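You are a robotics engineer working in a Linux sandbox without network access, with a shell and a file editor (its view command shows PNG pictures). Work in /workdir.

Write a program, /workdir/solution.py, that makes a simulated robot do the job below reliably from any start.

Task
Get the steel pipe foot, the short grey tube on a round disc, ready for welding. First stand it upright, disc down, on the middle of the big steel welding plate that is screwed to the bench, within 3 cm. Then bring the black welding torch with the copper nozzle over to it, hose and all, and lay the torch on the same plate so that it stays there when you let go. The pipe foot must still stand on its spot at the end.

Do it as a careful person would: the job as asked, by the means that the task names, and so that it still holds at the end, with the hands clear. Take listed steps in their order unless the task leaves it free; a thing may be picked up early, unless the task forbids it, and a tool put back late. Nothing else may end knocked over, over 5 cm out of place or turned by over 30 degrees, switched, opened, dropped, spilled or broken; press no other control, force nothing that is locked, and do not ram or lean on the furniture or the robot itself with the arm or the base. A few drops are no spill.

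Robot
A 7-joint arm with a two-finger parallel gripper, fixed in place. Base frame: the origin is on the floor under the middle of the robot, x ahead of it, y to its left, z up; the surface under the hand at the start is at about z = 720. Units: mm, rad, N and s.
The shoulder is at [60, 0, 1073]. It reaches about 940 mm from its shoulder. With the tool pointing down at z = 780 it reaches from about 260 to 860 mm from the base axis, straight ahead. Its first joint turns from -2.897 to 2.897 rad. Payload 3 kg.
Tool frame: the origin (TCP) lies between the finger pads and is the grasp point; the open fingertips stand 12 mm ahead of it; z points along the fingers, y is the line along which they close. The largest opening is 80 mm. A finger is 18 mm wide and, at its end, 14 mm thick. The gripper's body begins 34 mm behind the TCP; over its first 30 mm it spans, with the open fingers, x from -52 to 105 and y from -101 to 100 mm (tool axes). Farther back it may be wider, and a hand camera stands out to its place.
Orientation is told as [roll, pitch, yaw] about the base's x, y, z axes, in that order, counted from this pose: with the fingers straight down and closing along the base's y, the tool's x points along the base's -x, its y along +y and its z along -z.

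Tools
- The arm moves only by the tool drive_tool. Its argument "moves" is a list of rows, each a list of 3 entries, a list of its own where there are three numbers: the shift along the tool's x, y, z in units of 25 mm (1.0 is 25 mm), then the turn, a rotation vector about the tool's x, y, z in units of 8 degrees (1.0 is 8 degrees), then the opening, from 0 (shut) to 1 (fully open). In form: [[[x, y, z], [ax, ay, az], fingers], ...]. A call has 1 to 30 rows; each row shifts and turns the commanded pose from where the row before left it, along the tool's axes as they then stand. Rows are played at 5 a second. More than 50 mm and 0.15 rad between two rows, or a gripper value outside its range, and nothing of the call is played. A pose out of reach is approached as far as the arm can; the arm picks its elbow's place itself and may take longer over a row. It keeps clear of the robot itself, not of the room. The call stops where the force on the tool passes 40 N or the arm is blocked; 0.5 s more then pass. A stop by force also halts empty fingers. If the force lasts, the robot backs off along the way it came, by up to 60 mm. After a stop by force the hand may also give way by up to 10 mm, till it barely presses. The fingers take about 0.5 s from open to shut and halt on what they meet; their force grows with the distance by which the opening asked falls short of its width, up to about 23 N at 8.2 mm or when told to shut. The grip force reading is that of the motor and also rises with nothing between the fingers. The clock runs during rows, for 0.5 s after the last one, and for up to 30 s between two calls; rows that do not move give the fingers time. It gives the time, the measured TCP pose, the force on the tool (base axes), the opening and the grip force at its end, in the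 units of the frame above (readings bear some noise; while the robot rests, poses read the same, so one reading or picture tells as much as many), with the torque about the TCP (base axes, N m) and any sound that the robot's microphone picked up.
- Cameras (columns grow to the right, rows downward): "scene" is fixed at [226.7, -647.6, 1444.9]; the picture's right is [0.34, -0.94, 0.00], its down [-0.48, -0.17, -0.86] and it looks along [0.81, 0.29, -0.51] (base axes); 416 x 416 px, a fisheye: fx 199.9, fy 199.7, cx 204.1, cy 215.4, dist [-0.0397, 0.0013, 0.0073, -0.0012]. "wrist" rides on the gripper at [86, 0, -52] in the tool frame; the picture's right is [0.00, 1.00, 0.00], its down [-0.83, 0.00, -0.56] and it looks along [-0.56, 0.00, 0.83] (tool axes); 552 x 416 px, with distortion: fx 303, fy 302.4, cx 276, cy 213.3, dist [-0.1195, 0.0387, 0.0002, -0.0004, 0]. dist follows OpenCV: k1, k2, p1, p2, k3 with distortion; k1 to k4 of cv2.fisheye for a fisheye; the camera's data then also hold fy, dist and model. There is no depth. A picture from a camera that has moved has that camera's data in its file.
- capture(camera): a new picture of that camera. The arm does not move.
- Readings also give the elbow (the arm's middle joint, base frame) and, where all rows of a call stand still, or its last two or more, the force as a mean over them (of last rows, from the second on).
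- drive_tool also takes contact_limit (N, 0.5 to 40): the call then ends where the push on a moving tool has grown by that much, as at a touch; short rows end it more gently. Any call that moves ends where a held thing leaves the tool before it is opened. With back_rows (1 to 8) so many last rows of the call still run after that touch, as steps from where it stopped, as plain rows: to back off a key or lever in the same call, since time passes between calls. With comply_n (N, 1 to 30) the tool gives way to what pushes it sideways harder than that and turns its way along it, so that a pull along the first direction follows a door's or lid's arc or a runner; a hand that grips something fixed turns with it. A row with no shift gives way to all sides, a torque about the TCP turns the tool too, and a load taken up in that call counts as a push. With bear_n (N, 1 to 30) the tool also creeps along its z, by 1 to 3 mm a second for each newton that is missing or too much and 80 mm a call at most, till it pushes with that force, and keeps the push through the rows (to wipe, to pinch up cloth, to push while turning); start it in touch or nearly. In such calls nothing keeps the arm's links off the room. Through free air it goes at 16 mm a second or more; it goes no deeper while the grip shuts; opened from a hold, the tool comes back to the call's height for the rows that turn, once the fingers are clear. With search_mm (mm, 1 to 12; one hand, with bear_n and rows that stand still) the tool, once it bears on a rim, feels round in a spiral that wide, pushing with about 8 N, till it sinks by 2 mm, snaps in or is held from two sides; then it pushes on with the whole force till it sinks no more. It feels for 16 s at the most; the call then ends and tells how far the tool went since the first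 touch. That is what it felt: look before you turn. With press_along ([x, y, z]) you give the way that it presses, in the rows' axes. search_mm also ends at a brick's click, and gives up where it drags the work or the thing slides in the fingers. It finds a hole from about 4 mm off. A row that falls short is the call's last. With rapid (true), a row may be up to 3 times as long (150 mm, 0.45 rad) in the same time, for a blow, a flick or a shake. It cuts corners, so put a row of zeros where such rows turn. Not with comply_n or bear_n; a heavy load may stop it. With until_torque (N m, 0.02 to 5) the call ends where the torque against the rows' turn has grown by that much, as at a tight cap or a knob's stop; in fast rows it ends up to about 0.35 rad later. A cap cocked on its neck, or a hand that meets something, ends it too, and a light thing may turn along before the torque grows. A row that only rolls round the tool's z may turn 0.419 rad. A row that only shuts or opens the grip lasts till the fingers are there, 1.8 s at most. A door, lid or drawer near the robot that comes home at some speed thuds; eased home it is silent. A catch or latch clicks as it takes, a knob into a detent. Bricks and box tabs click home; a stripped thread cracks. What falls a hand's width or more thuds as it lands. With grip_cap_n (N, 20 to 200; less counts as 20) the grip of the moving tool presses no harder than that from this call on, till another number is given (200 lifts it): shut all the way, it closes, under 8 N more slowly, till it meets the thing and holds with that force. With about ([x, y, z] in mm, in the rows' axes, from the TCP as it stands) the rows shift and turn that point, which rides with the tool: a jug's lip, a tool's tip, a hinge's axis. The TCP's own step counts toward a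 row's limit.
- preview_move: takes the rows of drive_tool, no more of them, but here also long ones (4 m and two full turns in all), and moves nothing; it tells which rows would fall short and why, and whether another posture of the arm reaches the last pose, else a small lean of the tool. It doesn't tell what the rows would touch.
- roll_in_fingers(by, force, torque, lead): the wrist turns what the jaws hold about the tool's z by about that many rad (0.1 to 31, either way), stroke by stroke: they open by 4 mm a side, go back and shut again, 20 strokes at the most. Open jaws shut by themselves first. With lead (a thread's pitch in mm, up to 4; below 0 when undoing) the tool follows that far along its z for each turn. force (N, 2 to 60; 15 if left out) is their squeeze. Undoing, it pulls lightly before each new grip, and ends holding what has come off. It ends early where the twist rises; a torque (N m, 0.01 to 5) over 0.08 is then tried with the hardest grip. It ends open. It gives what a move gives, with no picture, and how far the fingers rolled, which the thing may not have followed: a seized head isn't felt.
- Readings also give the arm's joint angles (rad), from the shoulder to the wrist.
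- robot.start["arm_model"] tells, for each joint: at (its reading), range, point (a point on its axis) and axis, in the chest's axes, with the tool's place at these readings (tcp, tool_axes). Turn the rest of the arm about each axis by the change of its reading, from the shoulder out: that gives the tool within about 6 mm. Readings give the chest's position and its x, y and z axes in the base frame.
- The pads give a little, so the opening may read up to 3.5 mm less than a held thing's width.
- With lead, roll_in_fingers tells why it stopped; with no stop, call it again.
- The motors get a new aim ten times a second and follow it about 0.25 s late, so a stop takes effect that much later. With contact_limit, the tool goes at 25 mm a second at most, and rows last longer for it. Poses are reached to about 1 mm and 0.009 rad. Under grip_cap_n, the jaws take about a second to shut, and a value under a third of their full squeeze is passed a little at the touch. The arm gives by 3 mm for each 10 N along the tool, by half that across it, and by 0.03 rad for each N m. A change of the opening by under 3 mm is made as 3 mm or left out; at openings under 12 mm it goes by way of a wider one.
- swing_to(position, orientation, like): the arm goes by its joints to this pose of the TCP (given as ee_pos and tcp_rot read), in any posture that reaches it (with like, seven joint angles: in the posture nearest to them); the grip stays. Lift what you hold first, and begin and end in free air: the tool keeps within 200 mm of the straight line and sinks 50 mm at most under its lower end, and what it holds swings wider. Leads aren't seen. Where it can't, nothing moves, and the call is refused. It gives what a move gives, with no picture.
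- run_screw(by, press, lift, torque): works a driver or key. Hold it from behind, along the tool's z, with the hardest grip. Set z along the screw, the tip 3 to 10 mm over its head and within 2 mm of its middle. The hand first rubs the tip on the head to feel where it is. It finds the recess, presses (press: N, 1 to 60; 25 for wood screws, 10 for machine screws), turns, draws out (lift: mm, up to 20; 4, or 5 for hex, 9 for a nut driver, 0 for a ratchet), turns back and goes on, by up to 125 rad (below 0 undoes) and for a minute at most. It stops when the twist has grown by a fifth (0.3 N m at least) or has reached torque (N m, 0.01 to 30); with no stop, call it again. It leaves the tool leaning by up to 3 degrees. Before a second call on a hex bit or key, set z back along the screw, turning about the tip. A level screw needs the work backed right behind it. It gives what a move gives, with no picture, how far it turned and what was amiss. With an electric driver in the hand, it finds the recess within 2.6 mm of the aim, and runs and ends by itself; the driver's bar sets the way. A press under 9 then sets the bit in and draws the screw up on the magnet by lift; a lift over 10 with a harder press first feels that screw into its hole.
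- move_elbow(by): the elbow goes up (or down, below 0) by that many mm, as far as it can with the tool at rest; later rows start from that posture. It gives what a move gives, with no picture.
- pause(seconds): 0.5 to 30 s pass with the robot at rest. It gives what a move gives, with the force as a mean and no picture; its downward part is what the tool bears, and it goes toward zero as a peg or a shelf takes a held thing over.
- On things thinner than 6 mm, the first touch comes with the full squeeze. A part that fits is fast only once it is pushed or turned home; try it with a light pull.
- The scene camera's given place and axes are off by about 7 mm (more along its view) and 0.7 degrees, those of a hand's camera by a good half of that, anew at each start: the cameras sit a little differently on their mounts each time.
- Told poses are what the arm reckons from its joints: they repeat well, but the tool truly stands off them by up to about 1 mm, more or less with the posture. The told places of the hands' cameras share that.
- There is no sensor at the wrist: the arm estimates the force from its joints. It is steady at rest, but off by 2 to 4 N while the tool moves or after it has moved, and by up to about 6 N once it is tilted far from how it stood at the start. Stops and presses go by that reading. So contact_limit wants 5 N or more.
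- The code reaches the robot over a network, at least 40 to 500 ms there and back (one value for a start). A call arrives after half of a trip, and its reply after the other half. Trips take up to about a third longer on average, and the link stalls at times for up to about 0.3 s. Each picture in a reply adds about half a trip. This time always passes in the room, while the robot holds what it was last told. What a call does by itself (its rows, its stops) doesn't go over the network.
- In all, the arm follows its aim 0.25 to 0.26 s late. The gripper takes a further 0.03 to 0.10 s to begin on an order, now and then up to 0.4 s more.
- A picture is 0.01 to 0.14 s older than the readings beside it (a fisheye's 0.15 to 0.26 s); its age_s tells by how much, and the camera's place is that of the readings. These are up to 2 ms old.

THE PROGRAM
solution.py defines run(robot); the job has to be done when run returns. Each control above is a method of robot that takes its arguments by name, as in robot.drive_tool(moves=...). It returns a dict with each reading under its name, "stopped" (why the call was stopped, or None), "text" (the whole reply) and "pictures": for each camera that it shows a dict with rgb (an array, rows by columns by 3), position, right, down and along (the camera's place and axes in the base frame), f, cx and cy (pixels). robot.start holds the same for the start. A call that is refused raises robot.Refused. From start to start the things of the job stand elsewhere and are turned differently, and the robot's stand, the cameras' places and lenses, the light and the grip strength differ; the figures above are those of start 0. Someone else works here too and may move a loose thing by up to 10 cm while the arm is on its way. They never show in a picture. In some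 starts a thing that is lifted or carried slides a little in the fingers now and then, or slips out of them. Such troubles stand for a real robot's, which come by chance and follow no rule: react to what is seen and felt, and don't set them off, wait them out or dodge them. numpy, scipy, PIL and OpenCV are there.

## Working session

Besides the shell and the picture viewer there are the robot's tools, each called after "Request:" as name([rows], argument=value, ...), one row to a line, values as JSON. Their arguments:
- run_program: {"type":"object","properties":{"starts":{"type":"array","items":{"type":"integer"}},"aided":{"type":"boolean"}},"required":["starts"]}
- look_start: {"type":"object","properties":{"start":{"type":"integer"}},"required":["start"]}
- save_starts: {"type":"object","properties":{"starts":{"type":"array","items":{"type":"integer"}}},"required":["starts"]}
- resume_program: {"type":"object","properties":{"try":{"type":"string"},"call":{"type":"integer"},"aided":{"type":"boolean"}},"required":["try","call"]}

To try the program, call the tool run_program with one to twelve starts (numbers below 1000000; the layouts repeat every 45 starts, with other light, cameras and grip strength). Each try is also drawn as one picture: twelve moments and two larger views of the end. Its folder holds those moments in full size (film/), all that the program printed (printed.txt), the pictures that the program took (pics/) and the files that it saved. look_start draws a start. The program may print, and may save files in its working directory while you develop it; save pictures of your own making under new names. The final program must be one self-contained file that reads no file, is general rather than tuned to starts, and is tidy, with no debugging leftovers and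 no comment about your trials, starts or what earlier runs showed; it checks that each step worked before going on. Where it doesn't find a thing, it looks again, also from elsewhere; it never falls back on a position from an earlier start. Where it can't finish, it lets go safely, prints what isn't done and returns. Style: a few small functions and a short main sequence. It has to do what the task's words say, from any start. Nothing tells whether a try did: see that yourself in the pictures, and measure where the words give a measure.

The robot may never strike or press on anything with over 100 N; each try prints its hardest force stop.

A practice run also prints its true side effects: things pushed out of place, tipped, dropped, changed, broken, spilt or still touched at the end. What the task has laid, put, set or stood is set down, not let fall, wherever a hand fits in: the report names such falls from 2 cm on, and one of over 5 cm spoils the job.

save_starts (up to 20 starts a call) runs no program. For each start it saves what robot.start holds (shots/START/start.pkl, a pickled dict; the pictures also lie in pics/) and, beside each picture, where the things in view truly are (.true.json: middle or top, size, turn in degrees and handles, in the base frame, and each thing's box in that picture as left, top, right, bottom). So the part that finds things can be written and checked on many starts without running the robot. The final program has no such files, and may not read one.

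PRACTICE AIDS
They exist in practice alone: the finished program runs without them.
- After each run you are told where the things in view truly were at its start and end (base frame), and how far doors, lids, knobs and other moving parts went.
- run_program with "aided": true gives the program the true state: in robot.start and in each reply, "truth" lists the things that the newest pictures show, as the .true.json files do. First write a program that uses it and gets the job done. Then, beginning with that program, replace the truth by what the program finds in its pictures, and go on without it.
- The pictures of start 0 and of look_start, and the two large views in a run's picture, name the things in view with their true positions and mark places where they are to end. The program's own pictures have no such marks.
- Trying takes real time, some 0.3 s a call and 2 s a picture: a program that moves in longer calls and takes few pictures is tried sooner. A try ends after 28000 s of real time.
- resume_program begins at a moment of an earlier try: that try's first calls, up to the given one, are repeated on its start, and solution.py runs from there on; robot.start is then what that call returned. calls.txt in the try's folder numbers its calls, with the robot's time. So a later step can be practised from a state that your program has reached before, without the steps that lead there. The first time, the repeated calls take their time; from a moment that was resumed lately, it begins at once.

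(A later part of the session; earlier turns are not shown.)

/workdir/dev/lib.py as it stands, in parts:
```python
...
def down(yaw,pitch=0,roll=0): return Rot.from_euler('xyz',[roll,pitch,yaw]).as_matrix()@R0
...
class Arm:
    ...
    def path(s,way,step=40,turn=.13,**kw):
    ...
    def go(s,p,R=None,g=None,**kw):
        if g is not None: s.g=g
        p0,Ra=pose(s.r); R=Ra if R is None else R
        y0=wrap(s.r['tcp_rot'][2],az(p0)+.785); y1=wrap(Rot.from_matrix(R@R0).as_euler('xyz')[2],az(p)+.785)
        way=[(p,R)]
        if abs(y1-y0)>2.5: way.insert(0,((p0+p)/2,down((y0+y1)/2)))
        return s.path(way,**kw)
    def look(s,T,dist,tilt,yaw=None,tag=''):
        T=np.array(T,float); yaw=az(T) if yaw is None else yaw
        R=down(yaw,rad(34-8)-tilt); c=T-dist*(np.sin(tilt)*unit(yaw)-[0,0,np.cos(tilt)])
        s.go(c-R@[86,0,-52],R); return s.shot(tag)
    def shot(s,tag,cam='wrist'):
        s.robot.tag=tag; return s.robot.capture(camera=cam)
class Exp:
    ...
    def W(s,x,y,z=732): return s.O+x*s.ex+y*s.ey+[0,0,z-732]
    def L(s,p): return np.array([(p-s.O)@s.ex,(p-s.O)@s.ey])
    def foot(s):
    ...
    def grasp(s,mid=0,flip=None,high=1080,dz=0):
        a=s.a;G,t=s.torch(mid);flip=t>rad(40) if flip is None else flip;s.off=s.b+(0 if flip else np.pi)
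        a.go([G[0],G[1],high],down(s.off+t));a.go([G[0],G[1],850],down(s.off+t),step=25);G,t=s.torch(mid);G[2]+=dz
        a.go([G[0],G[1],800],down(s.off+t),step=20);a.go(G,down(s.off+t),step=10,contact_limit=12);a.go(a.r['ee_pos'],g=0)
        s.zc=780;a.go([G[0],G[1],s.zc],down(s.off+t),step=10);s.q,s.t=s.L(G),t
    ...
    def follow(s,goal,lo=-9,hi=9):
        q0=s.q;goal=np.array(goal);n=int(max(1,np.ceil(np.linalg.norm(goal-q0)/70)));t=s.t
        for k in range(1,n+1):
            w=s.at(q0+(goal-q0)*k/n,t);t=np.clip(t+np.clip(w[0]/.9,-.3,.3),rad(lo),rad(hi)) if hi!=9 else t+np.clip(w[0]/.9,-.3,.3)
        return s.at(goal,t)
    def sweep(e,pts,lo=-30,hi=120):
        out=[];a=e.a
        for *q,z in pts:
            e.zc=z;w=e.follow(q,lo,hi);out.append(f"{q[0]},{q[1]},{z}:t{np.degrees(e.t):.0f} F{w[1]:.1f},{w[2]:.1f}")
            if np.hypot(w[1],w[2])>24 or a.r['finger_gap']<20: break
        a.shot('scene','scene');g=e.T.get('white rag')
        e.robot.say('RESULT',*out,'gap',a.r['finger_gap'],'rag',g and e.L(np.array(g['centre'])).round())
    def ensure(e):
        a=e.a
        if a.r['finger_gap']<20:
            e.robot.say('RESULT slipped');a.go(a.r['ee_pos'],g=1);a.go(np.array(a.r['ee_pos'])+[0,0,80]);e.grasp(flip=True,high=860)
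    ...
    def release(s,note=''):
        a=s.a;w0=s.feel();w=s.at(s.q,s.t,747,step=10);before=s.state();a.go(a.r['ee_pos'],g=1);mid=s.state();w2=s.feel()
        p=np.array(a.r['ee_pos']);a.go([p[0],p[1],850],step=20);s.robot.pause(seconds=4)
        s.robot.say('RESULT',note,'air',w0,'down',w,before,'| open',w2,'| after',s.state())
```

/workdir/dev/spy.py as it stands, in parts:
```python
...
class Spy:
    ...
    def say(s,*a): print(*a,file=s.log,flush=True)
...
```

Request:
run_program(starts=[16,61,106,43,88,133], aided=true)

```text
start 16: the program ran to its end; ended at 107 s after 63 calls; force stops 0; side effects: none; picture: runs/014_start16/film.png
truly, at the start (base frame, mm): steel pipe foot middle [493.0, 354.0, 747.0], turned 33.0 degrees; welding plate top [537.0, 665.0, 732.0], turned -45.0 degrees; welding torch middle [702.0, 79.0, 735.0], turned 51.0 degrees
truly, at the end (base frame, mm): steel pipe foot middle [553.0, 665.0, 759.0], turned 47.0 degrees; welding plate top [537.0, 665.0, 732.0], turned -45.0 degrees; welding torch middle [627.0, 304.0, 735.0], turned 12.0 degrees; earth magnet middle [724.0, 617.0, 755.0], turned -70.0 degrees; torch trigger middle [646.0, 316.0, 735.0], slid to -0.0 (shut 0.0, open 5.0); angle iron offcut middle [760.0, 760.0, 735.0], turned -51.0 degrees; quench pot middle [926.0, 608.0, 773.0], turned -45.0 degrees; bench grinder start button middle [899.0, 334.0, 765.0], slid to -0.0 (shut 0.0, open 5.0); bench grinder stop button middle [930.0, 303.0, 765.0], slid to -0.0 (shut 0.0, open 5.0); steel lug middle [629.0, 870.0, 735.0], turned -30.0 degrees; earth lead middle [925.0, 285.0, 728.0]; pliers middle [371.0, 834.0, 728.0], turned 50.0 degrees
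truly, parts that move: torch trigger slides from 0 (shut) to 5 (open) mm: -0 at the start, -0 to -0 on the way, -0 at the end; drive wheel turns from 0 (shut) to 360 (open) degrees: 0 at the start, 0 to 0 on the way, 0 at the end; bench grinder start button slides from 0 (shut) to 5 (open) mm: -0 at the start, -0 to -0 on the way, -0 at the end; bench grinder stop button slides from 0 (shut) to 5 (open) mm: -0 at the start, -0 to -0 on the way, -0 at the end; welder power switch turns from 0 (shut) to 90 (open) degrees: 90 at the start, 90 to 90 on the way, 90 at the end; current dial turns from -60 (shut) to 60 (open) degrees: 0 at the start, 0 to 0 on the way, 0 at the end; upper bench drawer slides from 0 (shut) to 360 (open) mm: 0 at the start, 0 to 0 on the way, 0 at the end

start 61: the program ran to its end; ended at 105 s after 70 calls; force stops 0; side effects: none; picture: runs/014_start61/film.png
truly, at the start (base frame, mm): steel pipe foot middle [493.0, 354.0, 747.0], turned 33.0 degrees; welding plate top [537.0, 665.0, 732.0], turned -45.0 degrees; welding torch middle [702.0, 79.0, 735.0], turned 51.0 degrees
truly, at the end (base frame, mm): steel pipe foot middle [552.0, 665.0, 759.0], turned 43.0 degrees; welding plate top [537.0, 665.0, 732.0], turned -45.0 degrees; welding torch middle [582.0, 453.0, 747.0], turned 2.0 degrees; torch trigger middle [602.0, 462.0, 747.0], slid to -0.0 (shut 0.0, open 5.0); earth magnet middle [724.0, 617.0, 755.0], turned -70.0 degrees; drive wheel middle [894.0, 449.0, 850.0], turned to 0.0 degrees (shut 0.0, open 360.0); angle iron offcut middle [760.0, 760.0, 735.0], turned -51.0 degrees; quench pot middle [926.0, 608.0, 773.0], turned -45.0 degrees; bench grinder start button middle [899.0, 334.0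, 765.0], slid to -0.0 (shut 0.0, open 5.0); bench grinder stop button middle [930.0, 303.0, 765.0], slid to -0.0 (shut 0.0, open 5.0); steel lug middle [629.0, 870.0, 735.0], turned -30.0 degrees; earth lead middle [925.0, 286.0, 728.0]; pliers middle [371.0, 834.0, 728.0], turned 50.0 degrees
truly, parts that move: torch trigger slides from 0 (shut) to 5 (open) mm: -0 at the start, -0 to -0 on the way, -0 at the end; drive wheel turns from 0 (shut) to 360 (open) degrees: 0 at the start, 0 to 0 on the way, 0 at the end; bench grinder start button slides from 0 (shut) to 5 (open) mm: -0 at the start, -0 to -0 on the way, -0 at the end; bench grinder stop button slides from 0 (shut) to 5 (open) mm: -0 at the start, -0 to -0 on the way, -0 at the end; welder power switch turns from 0 (shut) to 90 (open) degrees: 90 at the start, 90 to 90 on the way, 90 at the end; current dial turns from -60 (shut) to 60 (open) degrees: 0 at the start, 0 to 0 on the way, 0 at the end; upper bench drawer slides from 0 (shut) to 360 (open) mm: 0 at the start, 0 to 0 on the way, 0 at the end; bench scale tare button slides from 0 (shut) to 2 (open) mm: -0 at the start, -0 to -0 on the way, -0 at the end

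start 106: the program ran to its end; ended at 113 s after 62 calls; force stops 0; side effects: none; picture: runs/014_start106/film.png
truly, at the start (base frame, mm): steel pipe foot middle [493.0, 354.0, 747.0], turned 33.0 degrees; welding plate top [537.0, 665.0, 732.0], turned -45.0 degrees; welding torch middle [702.0, 79.0, 735.0], turned 51.0 degrees
truly, at the end (base frame, mm): steel pipe foot middle [552.0, 665.0, 759.0], turned 48.0 degrees; welding plate top [537.0, 665.0, 732.0], turned -45.0 degrees; welding torch middle [580.0, 458.0, 747.0], turned 0.0 degrees; torch trigger middle [600.0, 466.0, 747.0], slid to -0.0 (shut 0.0, open 5.0); earth magnet middle [724.0, 617.0, 755.0], turned -70.0 degrees; angle iron offcut middle [760.0, 760.0, 735.0], turned -51.0 degrees; quench pot middle [926.0, 608.0, 773.0], turned -45.0 degrees; bench grinder start button middle [899.0, 335.0, 765.0], slid to -0.0 (shut 0.0, open 5.0); bench grinder stop button middle [930.0, 304.0, 765.0], slid to -0.0 (shut 0.0, open 5.0); steel lug middle [629.0, 870.0, 735.0], turned -30.0 degrees; earth lead middle [924.0, 286.0, 728.0]; pliers middle [370.0, 834.0, 728.0], turned 50.0 degrees
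truly, parts that move: torch trigger slides from 0 (shut) to 5 (open) mm: -0 at the start, -0 to -0 on the way, -0 at the end; drive wheel turns from 0 (shut) to 360 (open) degrees: 0 at the start, 0 to 0 on the way, 0 at the end; bench grinder start button slides from 0 (shut) to 5 (open) mm: -0 at the start, -0 to -0 on the way, -0 at the end; bench grinder stop button slides from 0 (shut) to 5 (open) mm: -0 at the start, -0 to -0 on the way, -0 at the end; welder power switch turns from 0 (shut) to 90 (open) degrees: 90 at the start, 90 to 90 on the way, 90 at the end; current dial turns from -60 (shut) to 60 (open) degrees: 0 at the start, 0 to 0 on the way, 0 at the end; upper bench drawer slides from 0 (shut) to 360 (open) mm: 0 at the start, 0 to 0 on the way, 0 at the end; bench scale tare button slides from 0 (shut) to 2 (open) mm: -0 at the start, -0 to -0 on the way, -0 at the end

start 43: the program ran to its end; ended at 102 s after 73 calls; force stops 0; side effects: none; picture: runs/014_start43/film.png
truly, at the start (base frame, mm): steel pipe foot middle [437.0, 385.0, 747.0], turned 156.0 degrees; welding plate top [573.0, 629.0, 732.0], turned -45.0 degrees; welding torch middle [668.0, 90.0, 735.0], turned -18.0 degrees
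truly, at the end (base frame, mm): steel pipe foot middle [588.0, 629.0, 759.0], turned 160.0 degrees; welding plate top [573.0, 629.0, 732.0], turned -45.0 degrees; welding torch middle [675.0, 416.0, 748.0], turned -56.0 degrees; torch trigger middle [693.0, 404.0, 746.0], slid to -0.0 (shut 0.0, open 5.0); earth magnet middle [760.0, 581.0, 755.0], turned -70.0 degrees; angle iron offcut middle [795.0, 725.0, 735.0], turned -51.0 degrees; quench pot middle [962.0, 573.0, 773.0], turned -45.0 degrees; bench grinder start button middle [934.0, 299.0, 765.0], slid to -0.0 (shut 0.0, open 5.0); bench grinder stop button middle [965.0, 268.0, 765.0], slid to -0.0 (shut 0.0, open 5.0); steel lug middle [665.0, 834.0, 735.0], turned -30.0 degrees; earth lead middle [959.0, 250.0, 728.0]; pliers middle [406.0, 798.0, 728.0], turned 50.0 degrees
truly, parts that move: torch trigger slides from 0 (shut) to 5 (open) mm: -0 at the start, -0 to -0 on the way, -0 at the end; drive wheel turns from 0 (shut) to 360 (open) degrees: 0 at the start, 0 to 0 on the way, 0 at the end; bench grinder start button slides from 0 (shut) to 5 (open) mm: -0 at the start, -0 to -0 on the way, -0 at the end; bench grinder stop button slides from 0 (shut) to 5 (open) mm: -0 at the start, -0 to -0 on the way, -0 at the end; welder power switch turns from 0 (shut) to 90 (open) degrees: 90 at the start, 90 to 90 on the way, 90 at the end; current dial turns from -60 (shut) to 60 (open) degrees: 0 at the start, 0 to 0 on the way, 0 at the end; upper bench drawer slides from 0 (shut) to 360 (open) mm: 0 at the start, 0 to 0 on the way, 0 at the end

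start 88: the program ran to its end; ended at 114 s after 74 calls; force stops 0; side effects: none; picture: runs/014_start88/film.png
truly, at the start (base frame, mm): steel pipe foot middle [437.0, 385.0, 747.0], turned 156.0 degrees; welding plate top [573.0, 629.0, 732.0], turned -45.0 degrees; welding torch middle [668.0, 90.0, 735.0], turned -18.0 degrees; torch trigger middle [690.0, 92.0, 735.0], slid to -0.0 (shut 0.0, open 5.0)
truly, at the end (base frame, mm): steel pipe foot middle [587.0, 630.0, 759.0], turned 160.0 degrees; welding plate top [573.0, 629.0, 732.0], turned -45.0 degrees; welding torch middle [704.0, 408.0, 742.0], turned -34.0 degrees; torch trigger middle [726.0, 403.0, 742.0], slid to -0.0 (shut 0.0, open 5.0); earth magnet middle [760.0, 581.0, 755.0], turned -70.0 degrees; drive wheel middle [930.0, 414.0, 850.0], turned to 0.0 degrees (shut 0.0, open 360.0); angle iron offcut middle [795.0, 725.0, 735.0], turned -51.0 degrees; quench pot middle [962.0, 573.0, 773.0], turned -45.0 degrees; bench grinder start button middle [934.0, 299.0, 765.0], slid to -0.0 (shut 0.0, open 5.0); bench grinder stop button middle [965.0, 268.0, 765.0], slid to -0.0 (shut 0.0, open 5.0); steel lug middle [665.0, 834.0, 735.0], turned -30.0 degrees; earth lead middle [959.0, 250.0, 728.0]; pliers middle [406.0, 798.0, 728.0], turned 50.0 degrees
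truly, parts that move: torch trigger slides from 0 (shut) to 5 (open) mm: -0 at the start, -0 to -0 on the way, -0 at the end; drive wheel turns from 0 (shut) to 360 (open) degrees: 0 at the start, 0 to 0 on the way, 0 at the end; bench grinder start button slides from 0 (shut) to 5 (open) mm: -0 at the start, -0 to -0 on the way, -0 at the end; bench grinder stop button slides from 0 (shut) to 5 (open) mm: -0 at the start, -0 to -0 on the way, -0 at the end; welder power switch turns from 0 (shut) to 90 (open) degrees: 90 at the start, 90 to 90 on the way, 90 at the end; current dial turns from -60 (shut) to 60 (open) degrees: 0 at the start, 0 to 0 on the way, 0 at the end; upper bench drawer slides from 0 (shut) to 360 (open) mm: 0 at the start, 0 to 0 on the way, 0 at the end

start 133: the program ran to its end; ended at 117 s after 70 calls; force stops 0; side effects: torch was dropped, not set down; welding torch was let fall 10 cm into its place; picture: runs/014_start133/film.png
truly, at the start (base frame, mm): steel pipe foot middle [437.0, 385.0, 747.0], turned 156.0 degrees; welding plate top [573.0, 630.0, 732.0], turned -45.0 degrees; welding torch middle [668.0, 90.0, 735.0], turned -18.0 degrees; torch trigger middle [690.0, 92.0, 735.0], slid to -0.0 (shut 0.0, open 5.0)
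truly, at the end (base frame, mm): steel pipe foot middle [522.0, 532.0, 759.0], turned 150.0 degrees; welding plate top [573.0, 630.0, 732.0], turned -45.0 degrees; welding torch middle [666.0, 169.0, 735.0], turned -30.0 degrees; earth magnet middle [759.0, 582.0, 755.0], turned -70.0 degrees; torch trigger middle [688.0, 167.0, 735.0], slid to -0.0 (shut 0.0, open 5.0); angle iron offcut middle [795.0, 725.0, 735.0], turned -51.0 degrees; bench grinder start button middle [934.0, 299.0, 765.0], slid to -0.0 (shut 0.0, open 5.0); pliers middle [406.0, 799.0, 728.0], turned 50.0 degrees; steel lug middle [664.0, 835.0, 735.0], turned -30.0 degrees; quench pot middle [961.0, 573.0, 773.0], turned -45.0 degrees; earth lead middle [959.0, 250.0, 728.0]
truly, parts that move: torch trigger slides from 0 (shut) to 5 (open) mm: -0 at the start, -0 to -0 on the way, -0 at the end; drive wheel turns from 0 (shut) to 360 (open) degrees: 0 at the start, 0 to 0 on the way, 0 at the end; bench grinder start button slides from 0 (shut) to 5 (open) mm: -0 at the start, -0 to -0 on the way, -0 at the end; bench grinder stop button slides from 0 (shut) to 5 (open) mm: -0 at the start, -0 to -0 on the way, -0 at the end; welder power switch turns from 0 (shut) to 90 (open) degrees: 90 at the start, 90 to 90 on the way, 90 at the end; current dial turns from -60 (shut) to 60 (open) degrees: 0 at the start, 0 to 0 on the way, 0 at the end; upper bench drawer slides from 0 (shut) to 360 (open) mm: 0 at the start, 0 to 0 on the way, 0 at the end; bench scale tare button slides from 0 (shut) to 2 (open) mm: -0 at the start, -0 to -0 on the way, -0 at the end
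```

```bash
cd /workdir/dev; ./res 16 61 106 43 88 133; python3 view.py s 16 61 106 43 88 133
```

```text
== 16
420,-130,1000:t53 F0.3,0.9 gap 33.8 rag [ 862 -302.]
300,-400,1000:t43 F4.0,1.5 150,-400,1000:t27 F3.7,-0.4 0,-400,1000:t34 F3.6,-0.3 gap 33.8 rag [ 862 -302.]
50,-350,880:t32 F2.2,1.2 100,-300,780:t34 F2.6,-0.3 gap 33.8 rag [ 862 -302.]
120,-120,780:t26 F3.3,-1.6 150,-60,780:t30 F3.4,-0.8 175,-45,780:t17 F2.0,-1.2 gap 33.8 rag [ 862 -302.]
end air [ 0.07 2.05 -1.2 -6 ] down [-0.1 1.06 -0.64 -4.2 ] grip [176 -45.] z 747 t 17 tilt 0 centre [112 -96.] | open [-0.02 2.76 0.78 -0.1 ] | after grip [ 326 -122.] z 735 t 57 tilt 0 centre [ 309 -202.]
== 61
420,-130,900:t69 F2.5,-1.5 gap 33.8 rag [ 862 -302.]
200,-130,900:t42 F5.2,-0.8 100,-130,900:t30 F7.1,0.0 0,-130,900:t44 F10.0,-2.4 -100,-130,900:t37 F4.2,-1.1 -170,-130,900:t41 F5.9,0.1 gap 33.8 rag [ 862 -302.]
0,-130,840:t39 F2.3,-0.6 100,-130,780:t48 F2.5,-1.2 gap 33.8 rag [ 862 -302.]
120,-120,780:t59 F6.7,-0.8 150,-60,780:t46 F3.8,-1.2 175,-45,780:t58 F5.1,-4.0 gap 33.8 rag [ 862 -302.]
end air [-0.45 5.09 -3.96 -5.2 ] down [-0.34 6.01 -4.6 -3.7 ] grip [175 -44.] z 747 t 58 tilt 0 centre [ 160 -124.] | open [-0.01 2.12 -3.11 1.5 ] | after grip [202 -52.] z 747 t 47 tilt 0 centre [ 172 -128.]
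== 106
420,-130,1000:t60 F0.9,0.3 gap 33.8 rag [ 862 -302.]
200,-200,1000:t48 F4.8,1.1 0,-300,1000:t52 F5.7,0.7 -150,-300,1000:t41 F6.6,0.3 gap 33.8 rag [ 862 -302.]
-50,-250,880:t54 F2.8,0.0 50,-200,780:t45 F1.5,0.1 gap 33.8 rag [ 862 -302.]
120,-120,780:t42 F3.4,0.0 150,-60,780:t35 F4.0,0.8 175,-45,780:t45 F3.0,-0.7 gap 33.8 rag [ 862 -302.]
end air [-0.14 2.97 -0.71 -6.1 ] down [-0.2 4.31 -0.78 -4.6 ] grip [175 -46.] z 747 t 45 tilt 0 centre [ 141 -120.] | open [ 0.05 0.49 -0.64 -0.5 ] | after grip [199 -51.] z 747 t 45 tilt 0 centre [ 167 -126.]
== 43
slipped
420,-130,1000:t14 F0.1,-0.9 gap 34.0 rag [ 861 -303.]
300,-400,1000:t16 F2.2,0.6 150,-400,1000:t14 F3.0,1.0 0,-400,1000:t18 F2.6,1.1 gap 34.0 rag [ 861 -303.]
50,-350,880:t4 F0.4,1.0 100,-300,780:t6 F0.1,-0.8 gap 34.0 rag [ 861 -303.]
120,-120,780:t-4 F2.0,0.8 150,-60,780:t-10 F1.9,0.1 175,-45,780:t-10 F1.1,-1.1 gap 34.0 rag [ 861 -303.]
end air [-0.12 1.13 -1.13 -5.4 ] down [-0.11 -0.14 0.42 -2 ] grip [176 -45.] z 747 t -10 tilt 0 centre [ 96 -61.] | open [-0.13 -1.06 -0.35 1 ] | after grip [292 -73.] z 742 t -11 tilt 6 centre [213 -88.]
== 88
slipped
420,-130,900:t8 F1.2,-1.3 gap 34.0 rag [ 862 -302.]
200,-130,900:t8 F4.3,0.5 100,-130,900:t8 F4.0,-1.1 0,-130,900:t4 F2.5,-2.9 -100,-130,900:t-1 F0.6,-2.0 -170,-130,900:t15 F2.9,-1.3 gap 34.0 rag [ 862 -302.]
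0,-130,840:t6 F1.1,-1.6 100,-130,780:t8 F2.1,-1.1 gap 34.0 rag [ 862 -302.]
120,-120,780:t17 F4.1,-0.4 150,-60,780:t8 F3.0,-0.5 175,-45,780:t11 F4.5,-1.6 gap 34.0 rag [ 862 -302.]
end air [-0.06 4.45 -1.63 -5.8 ] down [ 0.13 3.82 -1.56 -1.7 ] grip [175 -43.] z 748 t 11 tilt 1 centre [106 -86.] | open [ 0.08 -1.98 -1.41 -0.8 ] | after grip [308 -30.] z 743 t 11 tilt 1 centre [239 -74.]
== 133
slipped
420,-130,1000:t-1 F-0.8,-1.2 gap 0.0 rag [ 862 -302.]
200,-200,1000:t-26 F-0.4,0.1 gap 0.0 rag [ 862 -302.]
-50,-250,880:t-30 F0.3,-0.1 gap 0.0 rag [ 862 -302.]
120,-120,780:t-10 F-0.1,-0.3 gap 0.0 rag [ 862 -302.]
end air [-0.11 -0.14 -0.28 1.3 ] down [-0.07 0.14 -0.14 3 ] grip [ 447 -221.] z 735 t 15 tilt 0 centre [ 382 -270.] | open [-0.07 0.21 -0.21 2.8 ] | after grip [ 447 -221.] z 735 t 15 tilt 0 centre [ 382 -270.]
```

View /workdir/dev/t.png

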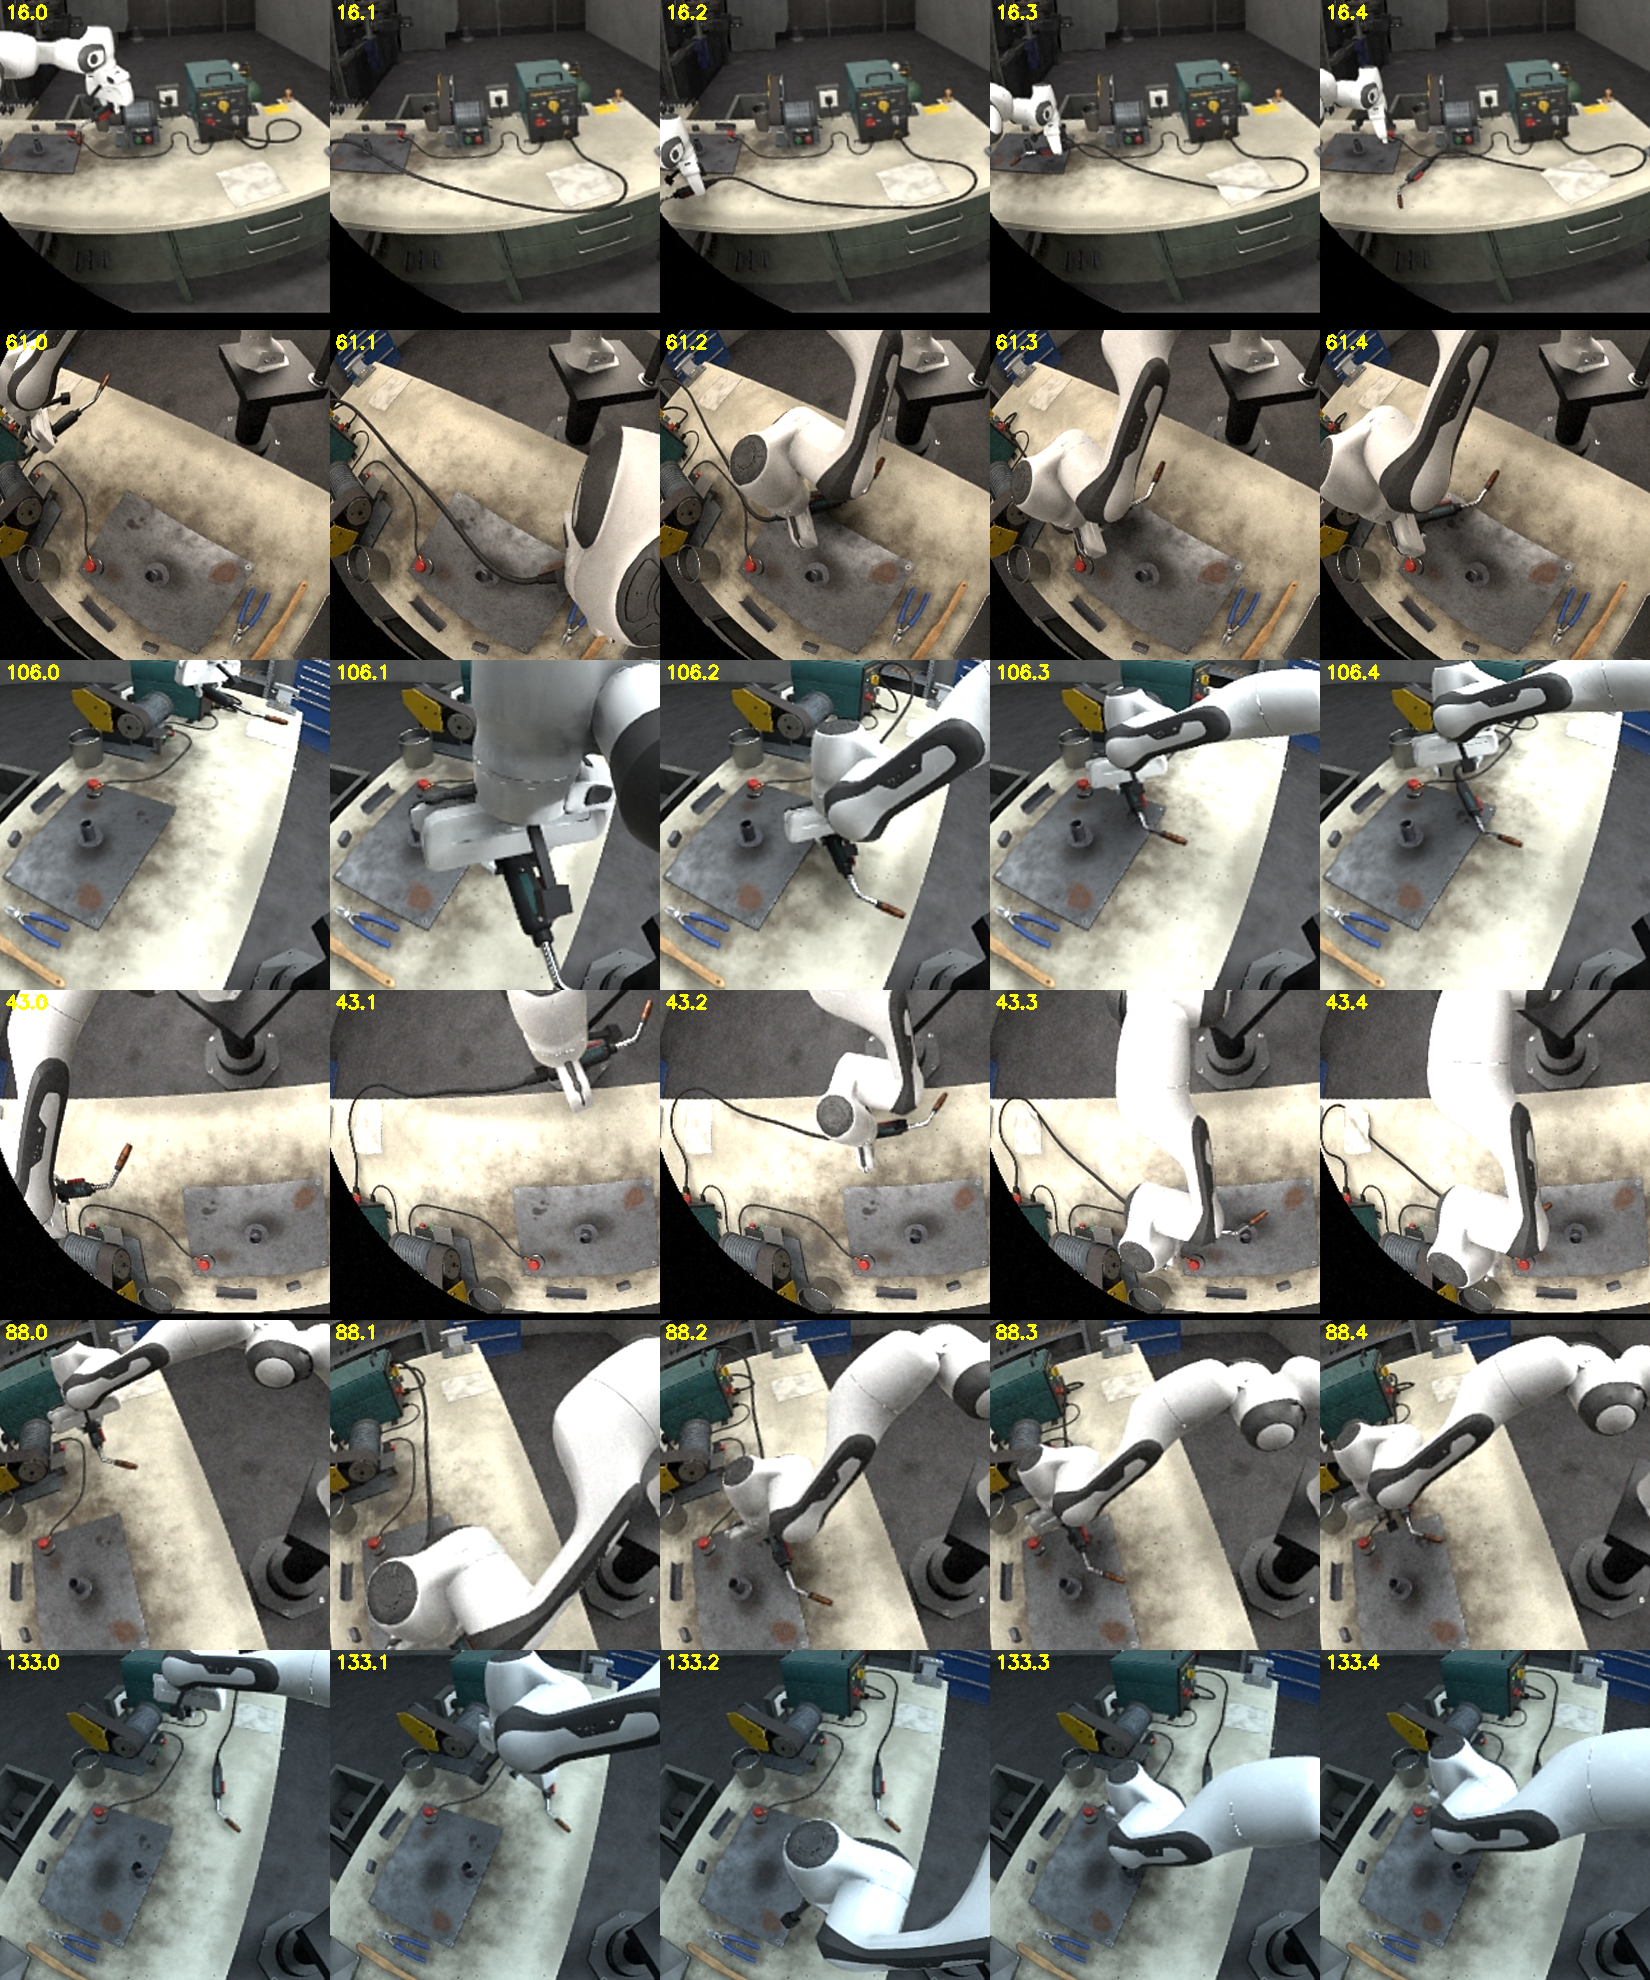

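```bash
cd /workdir/dev; ./lg 133 5 50 | sed 's/survey//;s/q7 [-0-9.]*//;s/M \[[^]]*\]//' | cut -c1-190; for s in 43 88; do grep -h "left the" ../runs/014_start$s/log.txt | cut -c1-60; done
cat > ../solution.py <<'E'
import sys; sys.path.insert(0,'/workdir/dev')
from lib import *
def run(robot):
    e=Exp(robot);e.foot();e.grasp(flip=True,high=1000);a=e.a
    e.follow((e.q[0]-40,min(e.q[1],-130)),-20,120);e.follow((350,-130),-20,120);e.ensure()
    e.sweep([(400,-150,1000),(200,-400,1000),(0,-400,1000)]);e.sweep([(-170,-170,1000)]);e.sweep([(-170,-170,880),(-170,-170,780)])
    e.sweep([(0,-150,780),(120,-120,780),(150,-60,780),(175,-45,780)],-10,70)
    e.release('end');a.shot('scene','scene');a.go([500,0,1050],down(0));a.look(e.W(850,-200,720),600,rad(30),tag='rag');e.robot.say('RESULT rag',e.L(np.array(e.T['white rag']['centre'])).round())
E
```

```text
8s   [438,386,850] [0,-18,46] F [-1.2,-2.8,0.3]  g 79.9    | T [724,103,735] -18 0 F [437,385,747] 0
10s   [437,385,756] [0,-18,45] F [-2.5,0.0,-0.1]  g 79.9    | T [724,103,735] -18 0 F [437,385,747] 0
12s   [437,385,757] [0,-18,46] F [-3.0,0.0,-1.0]  g 32.7    | T [724,103,735] -18 0 F [437,385,747] 0
14s   [511,504,800] [0,-18,48] F [-1.6,0.4,-1.1]  g 0  row 8: the held thing left the tool; the commanded pose is   | T [724,103,735] -18 0 F [476,451,747] 0
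15s   [511,504,800] [0,-18,48] F [-2.3,0.8,-0.4]  g 79.9    | T [724,103,735] -18 0 F [476,451,747] 0
17s   [587,630,881] [0,-18,50] F [-3.3,-0.8,-0.3]  g 79.9    | T [724,103,735] -18 0 F [476,451,747] 0
19s   [476,450,850] [0,-18,48] F [-0.7,-2.4,0.7]  g 79.9    | T [724,103,735] -18 0 F [476,451,747] 0
21s   [476,452,757] [0,-18,47] F [-1.8,0.3,-1.5]  g 79.9    | T [724,103,735] -18 0 F [476,451,747] 0
23s   [476,451,758] [0,-18,47] F [-0.4,0.9,0.0]  g 32.7    | T [724,103,735] -18 0 F [476,451,747] 0
25s   [561,587,799] [0,-18,49] F [0.2,-0.6,1.3]  g 0  row 9: the held thing left the tool; the commanded pose is   | T [724,103,735] -18 0 F [522,529,759] 0
27s   [561,587,799] [0,-18,49] F [0.6,-0.9,1.1]  g 79.9    | T [724,103,735] -18 0 F [522,529,759] 0
28s   [586,630,880] [0,-18,50] F [-1.0,-0.3,1.2]  g 79.9    | T [724,103,735] -18 0 F [522,529,759] 0
30s   [523,529,849] [0,-18,49] F [-1.8,-1.4,0.0]  g 79.9    | T [724,103,735] -18 0 F [522,529,759] 0
32s   [522,529,769] [0,-18,49] F [-0.5,-2.5,-0.2]  g 79.9    | T [724,103,735] -18 0 F [522,529,759] 0
33s   [522,529,769] [0,-18,49] F [0.1,-2.6,-0.7]  g 32.1    | T [724,103,735] -18 0 F [522,529,760] 0
35s   [546,565,800] [0,-18,49] F [-1.8,0.1,0.2]  g 0  row 4: the held thing left the tool; the commanded pose is   | T [724,103,735] -18 0 F [522,532,759] 0
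36s   [546,565,800] [0,-18,49] F [-1.3,-0.8,0.8]  g 79.9    | T [724,103,735] -18 0 F [522,532,759] 0
38s   [587,630,880] [0,-18,50] F [-0.3,-0.8,0.9]  g 79.9    | T [724,103,735] -18 0 F [522,532,759] 0
40s   [499,535,998] [0,-1,50] F [-0.7,-0.5,0.0]  g 79.9    | T [724,103,735] -18 0 F [522,532,759] 0
43s   [750,95,1001] [0,0,-18] F [1.0,-0.5,1.4]  g 79.9    | T [724,103,735] -18 0 F [522,532,759] 0
45s   [750,94,850] [0,0,-18] F [0.7,-1.0,2.3]  g 79.9    | T [724,103,735] -18 0 F [522,532,759] 0
47s   [750,95,800] [0,0,-18] F [1.6,-0.3,1.9]  g 79.9    | T [724,103,735] -18 0 F [522,532,759] 0
50s   [749,94,736] [0,0,-18] F [0.5,-1.3,0.4]  g 79.9    | T [724,103,735] -18 0 F [522,532,759] 0
52s   [749,94,736] [0,0,-18] F [0.1,-1.2,1.1]  g 34    | T [724,103,735] -18 0 F [522,532,759] 0
54s   [750,95,779] [0,0,-18] F [-0.7,-1.0,-4.7]  g 34    | T [724,103,778] -18 0 F [522,532,759] 0
55s   [721,123,781] [0,0,-18] F [-0.1,0.6,2.0]  g 0  row 2: the held thing left the tool; the commanded pose is   | T [702,130,735] -21 0 F [522,532,759] 0
56s   [722,123,780] [0,0,-29] F [1.6,-1.1,1.5]  g 0    | T [702,130,735] -21 0 F [522,532,759] 0
58s   [729,178,780] [0,0,-30] F [-1.1,-1.5,-0.1]  g 0    | T [702,130,735] -21 0 F [522,532,759] 0
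59s   [735,236,780] [0,0,-33] F [-0.4,-1.9,0.2]  g 0    | T [702,130,735] -21 0 F [522,532,759] 0
61s   [742,290,780] [0,0,-36] F [-1.5,-0.2,0.9]  g 0    | T [702,130,735] -21 0 F [522,532,759] 0
62s   [743,291,780] [0,0,-43] F [0.7,-1.4,0.7]  g 0    | T [702,130,735] -21 0 F [522,532,759] 0
RESULT slipped
63s   [743,291,780] [0,0,-43] F [0.6,-1.4,0.7]  g 79.9    | T [702,130,735] -21 0 F [522,532,759] 0
64s   [744,291,860] [0,0,-43] F [-0.6,-0.5,0.9]  g 79.9    | T [702,130,735] -21 0 F [522,532,759] 0
66s   [727,120,860] [0,0,-21] F [0.6,0.0,2.1]  g 79.9    | T [702,130,735] -21 0 F [522,532,759] 0
67s   [727,120,850] [0,0,-21] F [-0.4,0.1,1.6]  g 79.9    | T [702,130,735] -21 0 F [522,532,759] 0
69s   [727,120,800] [0,0,-21] F [-0.1,-1.8,-0.1]  g 79.9    | T [702,130,735] -21 0 F [522,532,759] 0
72s   [726,120,735] [0,0,-21] F [-0.4,-0.5,0.6]  g 79.9    | T [702,130,735] -21 0 F [522,532,759] 0
74s   [726,120,735] [0,0,-21] F [-1.1,-1.0,1.7]  g 34    | T [701,130,735] -21 0 F [522,532,759] 0
76s   [728,120,780] [0,0,-21] F [-0.5,-0.5,-7.1]  g 34    | T [703,129,780] -21 0 F [522,532,759] 0
78s   [744,150,888] [0,0,-21] F [-1.8,-1.8,2.0]  g 0  row 5: the held thing left the tool; the commanded pose is   | T [724,171,735] -30 0 F [522,532,759] 0
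80s   [792,241,999] [0,0,-32] F [-0.9,-0.2,1.1]  g 0    | T [724,171,735] -30 0 F [522,532,759] 0
81s   [792,241,1001] [0,0,-46] F [-1.4,-0.3,1.4]  g 0    | T [724,171,735] -30 0 F [522,532,759] 0
RESULT 420,-130,1000:t-1 F-0.8,-1.2 gap 0 rag [ 862. -302.]
83s scene  [740,268,999] [0,0,-46] F [0.0,0.1,1.2]  g 0    | T [724,171,735] -30 0 F [522,532,759] 0
85s scene  [690,293,1001] [0,0,-60] F [1.2,-0.9,1.2]  g 0    | T [724,171,735] -30 0 F [522,532,759] 0
35s survey drive_tool [750, 95, 780] [0, 0, -18] F [-0.5, -0
36s survey drive_tool [749, 95, 779] [0, 0, -18] F [-0.6, -1
```

Request:
run_program(starts=[16,8,25,26,33,19], aided=true)

```text
start 16: the program ran to its end; ended at 136 s after 75 calls; force stops 0; side effects: none; picture: runs/015_start16/film.png
truly, at the start (base frame, mm): steel pipe foot middle [493.0, 354.0, 747.0], turned 33.0 degrees; welding plate top [537.0, 665.0, 732.0], turned -45.0 degrees; welding torch middle [702.0, 79.0, 735.0], turned 51.0 degrees
truly, at the end (base frame, mm): steel pipe foot middle [552.0, 665.0, 759.0], turned 44.0 degrees; welding plate top [537.0, 665.0, 732.0], turned -45.0 degrees; welding torch middle [569.0, 469.0, 747.0], turned -12.0 degrees; current dial middle [1127.0, 46.0, 910.0], turned to 0.0 degrees (shut -60.0, open 60.0)
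truly, parts that move: torch trigger slides from 0 (shut) to 5 (open) mm: -0 at the start, -0 to 0.8 on the way, -0 at the end; drive wheel turns from 0 (shut) to 360 (open) degrees: 0 at the start, 0 to 0 on the way, 0 at the end; bench grinder start button slides from 0 (shut) to 5 (open) mm: -0 at the start, -0 to -0 on the way, -0 at the end; bench grinder stop button slides from 0 (shut) to 5 (open) mm: -0 at the start, -0 to -0 on the way, -0 at the end; welder power switch turns from 0 (shut) to 90 (open) degrees: 90 at the start, 90 to 90 on the way, 90 at the end; current dial turns from -60 (shut) to 60 (open) degrees: 0 at the start, 0 to 0 on the way, 0 at the end; upper bench drawer slides from 0 (shut) to 360 (open) mm: 0 at the start, 0 to 0 on the way, 0 at the end

start 8: the program ran to its end; ended at 112 s after 75 calls; force stops 0; side effects: none; picture: runs/015_start8/film.png
truly, at the start (base frame, mm): steel pipe foot middle [487.0, 304.0, 747.0], turned -25.0 degrees; welding plate top [466.0, 594.0, 732.0], turned -45.0 degrees; welding torch middle [774.0, 28.0, 735.0], turned 61.0 degrees; torch trigger middle [776.0, 50.0, 735.0], slid to -0.0 (shut 0.0, open 5.0)
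truly, at the end (base frame, mm): steel pipe foot middle [479.0, 595.0, 759.0], turned -16.0 degrees; welding plate top [466.0, 594.0, 732.0], turned -45.0 degrees; welding torch middle [505.0, 393.0, 747.0], turned 11.0 degrees; current dial middle [1057.0, -25.0, 910.0], turned to 0.0 degrees (shut -60.0, open 60.0)
truly, parts that move: torch trigger slides from 0 (shut) to 5 (open) mm: -0 at the start, -0 to -0 on the way, -0 at the end; drive wheel turns from 0 (shut) to 360 (open) degrees: 0 at the start, 0 to 0 on the way, 0 at the end; bench grinder start button slides from 0 (shut) to 5 (open) mm: -0 at the start, -0 to -0 on the way, -0 at the end; bench grinder stop button slides from 0 (shut) to 5 (open) mm: -0 at the start, -0 to -0 on the way, -0 at the end; welder power switch turns from 0 (shut) to 90 (open) degrees: 90 at the start, 90 to 90 on the way, 90 at the end; current dial turns from -60 (shut) to 60 (open) degrees: 0 at the start, 0 to 0 on the way, 0 at the end; trigger mode switch turns from 0 (shut) to 90 (open) degrees: 0 at the start, 0 to 0 on the way, 0 at the end; spool lid turns from 0 (shut) to 100 (open) degrees: -0 at the start, -0 to -0 on the way, -0 at the end

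start 25: the program ran to its end; ended at 118 s after 76 calls; force stops 0; side effects: none; picture: runs/015_start25/film.png
truly, at the start (base frame, mm): steel pipe foot middle [304.0, 501.0, 747.0], turned 51.0 degrees; welding plate top [466.0, 665.0, 732.0], turned -45.0 degrees; welding torch middle [679.0, 72.0, 735.0], turned -21.0 degrees
truly, at the end (base frame, mm): steel pipe foot middle [481.0, 666.0, 759.0], turned 55.0 degrees; welding plate top [466.0, 665.0, 732.0], turned -45.0 degrees; welding torch middle [504.0, 554.0, 747.0], turned -55.0 degrees; current dial middle [1057.0, 46.0, 910.0], turned to 0.0 degrees (shut -60.0, open 60.0)
truly, parts that move: drive wheel turns from 0 (shut) to 360 (open) degrees: 0 at the start, 0 to 0 on the way, 0 at the end; torch trigger slides from 0 (shut) to 5 (open) mm: -0 at the start, -0 to -0 on the way, -0 at the end; welder power switch turns from 0 (shut) to 90 (open) degrees: 90 at the start, 90 to 90 on the way, 90 at the end; current dial turns from -60 (shut) to 60 (open) degrees: 0 at the start, 0 to 0 on the way, 0 at the end; bench grinder stop button slides from 0 (shut) to 5 (open) mm: -0 at the start, -0 to -0 on the way, -0 at the end; bench grinder start button slides from 0 (shut) to 5 (open) mm: -0 at the start, -0 to -0 on the way, -0 at the end; trigger mode switch turns from 0 (shut) to 90 (open) degrees: 0 at the start, 0 to 0 on the way, 0 at the end; spool lid turns from 0 (shut) to 100 (open) degrees: -0 at the start, -0 to -0 on the way, -0 at the end

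start 26: the program ran to its end; ended at 110 s after 76 calls; force stops 0; side effects: none; picture: runs/015_start26/film.png
truly, at the start (base frame, mm): steel pipe foot middle [533.0, 262.0, 747.0], turned -52.0 degrees; welding plate top [502.0, 630.0, 732.0], turned -45.0 degrees; welding torch middle [667.0, 36.0, 735.0], turned -40.0 degrees; torch trigger middle [688.0, 29.0, 735.0], slid to -0.0 (shut 0.0, open 5.0)
truly, at the end (base frame, mm): steel pipe foot middle [516.0, 632.0, 759.0], turned -28.0 degrees; welding plate top [502.0, 630.0, 732.0], turned -45.0 degrees; welding torch middle [548.0, 515.0, 747.0], turned -64.0 degrees; current dial middle [1092.0, 11.0, 910.0], turned to 0.0 degrees (shut -60.0, open 60.0)
truly, parts that move: torch trigger slides from 0 (shut) to 5 (open) mm: -0 at the start, -0 to -0 on the way, -0 at the end; drive wheel turns from 0 (shut) to 360 (open) degrees: 0 at the start, 0 to 0 on the way, 0 at the end; bench grinder start button slides from 0 (shut) to 5 (open) mm: -0 at the start, -0 to -0 on the way, -0 at the end; bench grinder stop button slides from 0 (shut) to 5 (open) mm: -0 at the start, -0 to -0 on the way, -0 at the end; welder power switch turns from 0 (shut) to 90 (open) degrees: 90 at the start, 90 to 90 on the way, 90 at the end; current dial turns from -60 (shut) to 60 (open) degrees: 0 at the start, 0 to 0 on the way, 0 at the end; trigger mode switch turns from 0 (shut) to 90 (open) degrees: 0 at the start, 0 to 0 on the way, 0 at the end; upper bench drawer slides from 0 (shut) to 360 (open) mm: 0 at the start, 0 to 0 on the way, 0 at the end

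start 33: the program ran to its end; ended at 113 s after 82 calls; force stops 0; side effects: none; picture: runs/015_start33/film.png
truly, at the start (base frame, mm): steel pipe foot middle [373.0, 334.0, 747.0], turned 7.0 degrees; welding plate top [502.0, 629.0, 732.0], turned -45.0 degrees; welding torch middle [710.0, 24.0, 735.0], turned -37.0 degrees
truly, at the end (base frame, mm): steel pipe foot middle [516.0, 630.0, 759.0], turned 28.0 degrees; welding plate top [502.0, 629.0, 732.0], turned -45.0 degrees; welding torch middle [546.0, 517.0, 747.0], turned -64.0 degrees; current dial middle [1092.0, 10.0, 910.0], turned to 0.0 degrees (shut -60.0, open 60.0)
truly, parts that move: drive wheel turns from 0 (shut) to 360 (open) degrees: 0 at the start, 0 to 0 on the way, 0 at the end; torch trigger slides from 0 (shut) to 5 (open) mm: -0 at the start, -0 to -0 on the way, -0 at the end; bench grinder start button slides from 0 (shut) to 5 (open) mm: -0 at the start, -0 to -0 on the way, -0 at the end; welder power switch turns from 0 (shut) to 90 (open) degrees: 90 at the start, 90 to 90 on the way, 90 at the end; current dial turns from -60 (shut) to 60 (open) degrees: 0 at the start, 0 to 0 on the way, 0 at the end; bench grinder stop button slides from 0 (shut) to 5 (open) mm: -0 at the start, -0 to -0 on the way, -0 at the end; trigger mode switch turns from 0 (shut) to 90 (open) degrees: 0 at the start, 0 to 0 on the way, 0 at the end; spool lid turns from 0 (shut) to 100 (open) degrees: -0 at the start, -0 to -0 on the way, -0 at the end

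start 19: the program ran to its end; ended at 107 s after 75 calls; force stops 0; side effects: none; picture: runs/015_start19/film.png
truly, at the start (base frame, mm): steel pipe foot middle [573.0, 347.0, 747.0], turned 126.0 degrees; welding plate top [537.0, 665.0, 732.0], turned -45.0 degrees; welding torch middle [706.0, 99.0, 735.0], turned 11.0 degrees
truly, at the end (base frame, mm): steel pipe foot middle [557.0, 672.0, 759.0], turned 140.0 degrees; welding plate top [537.0, 665.0, 732.0], turned -45.0 degrees; welding torch middle [565.0, 531.0, 747.0], turned -37.0 degrees; current dial middle [1127.0, 46.0, 910.0], turned to 0.0 degrees (shut -60.0, open 60.0)
truly, parts that move: drive wheel turns from 0 (shut) to 360 (open) degrees: 0 at the start, 0 to 0 on the way, 0 at the end; torch trigger slides from 0 (shut) to 5 (open) mm: -0 at the start, -0 to -0 on the way, -0 at the end; bench grinder start button slides from 0 (shut) to 5 (open) mm: -0 at the start, -0 to -0 on the way, -0 at the end; bench grinder stop button slides from 0 (shut) to 5 (open) mm: -0 at the start, -0 to -0 on the way, -0 at the end; welder power switch turns from 0 (shut) to 90 (open) degrees: 90 at the start, 90 to 90 on the way, 90 at the end; current dial turns from -60 (shut) to 60 (open) degrees: 0 at the start, 0 to 0 on the way, 0 at the end; trigger mode switch turns from 0 (shut) to 90 (open) degrees: 0 at the start, 0 to 0 on the way, 0 at the end; upper bench drawer slides from 0 (shut) to 360 (open) mm: 0 at the start, 0 to 0 on the way, 0 at the end
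```

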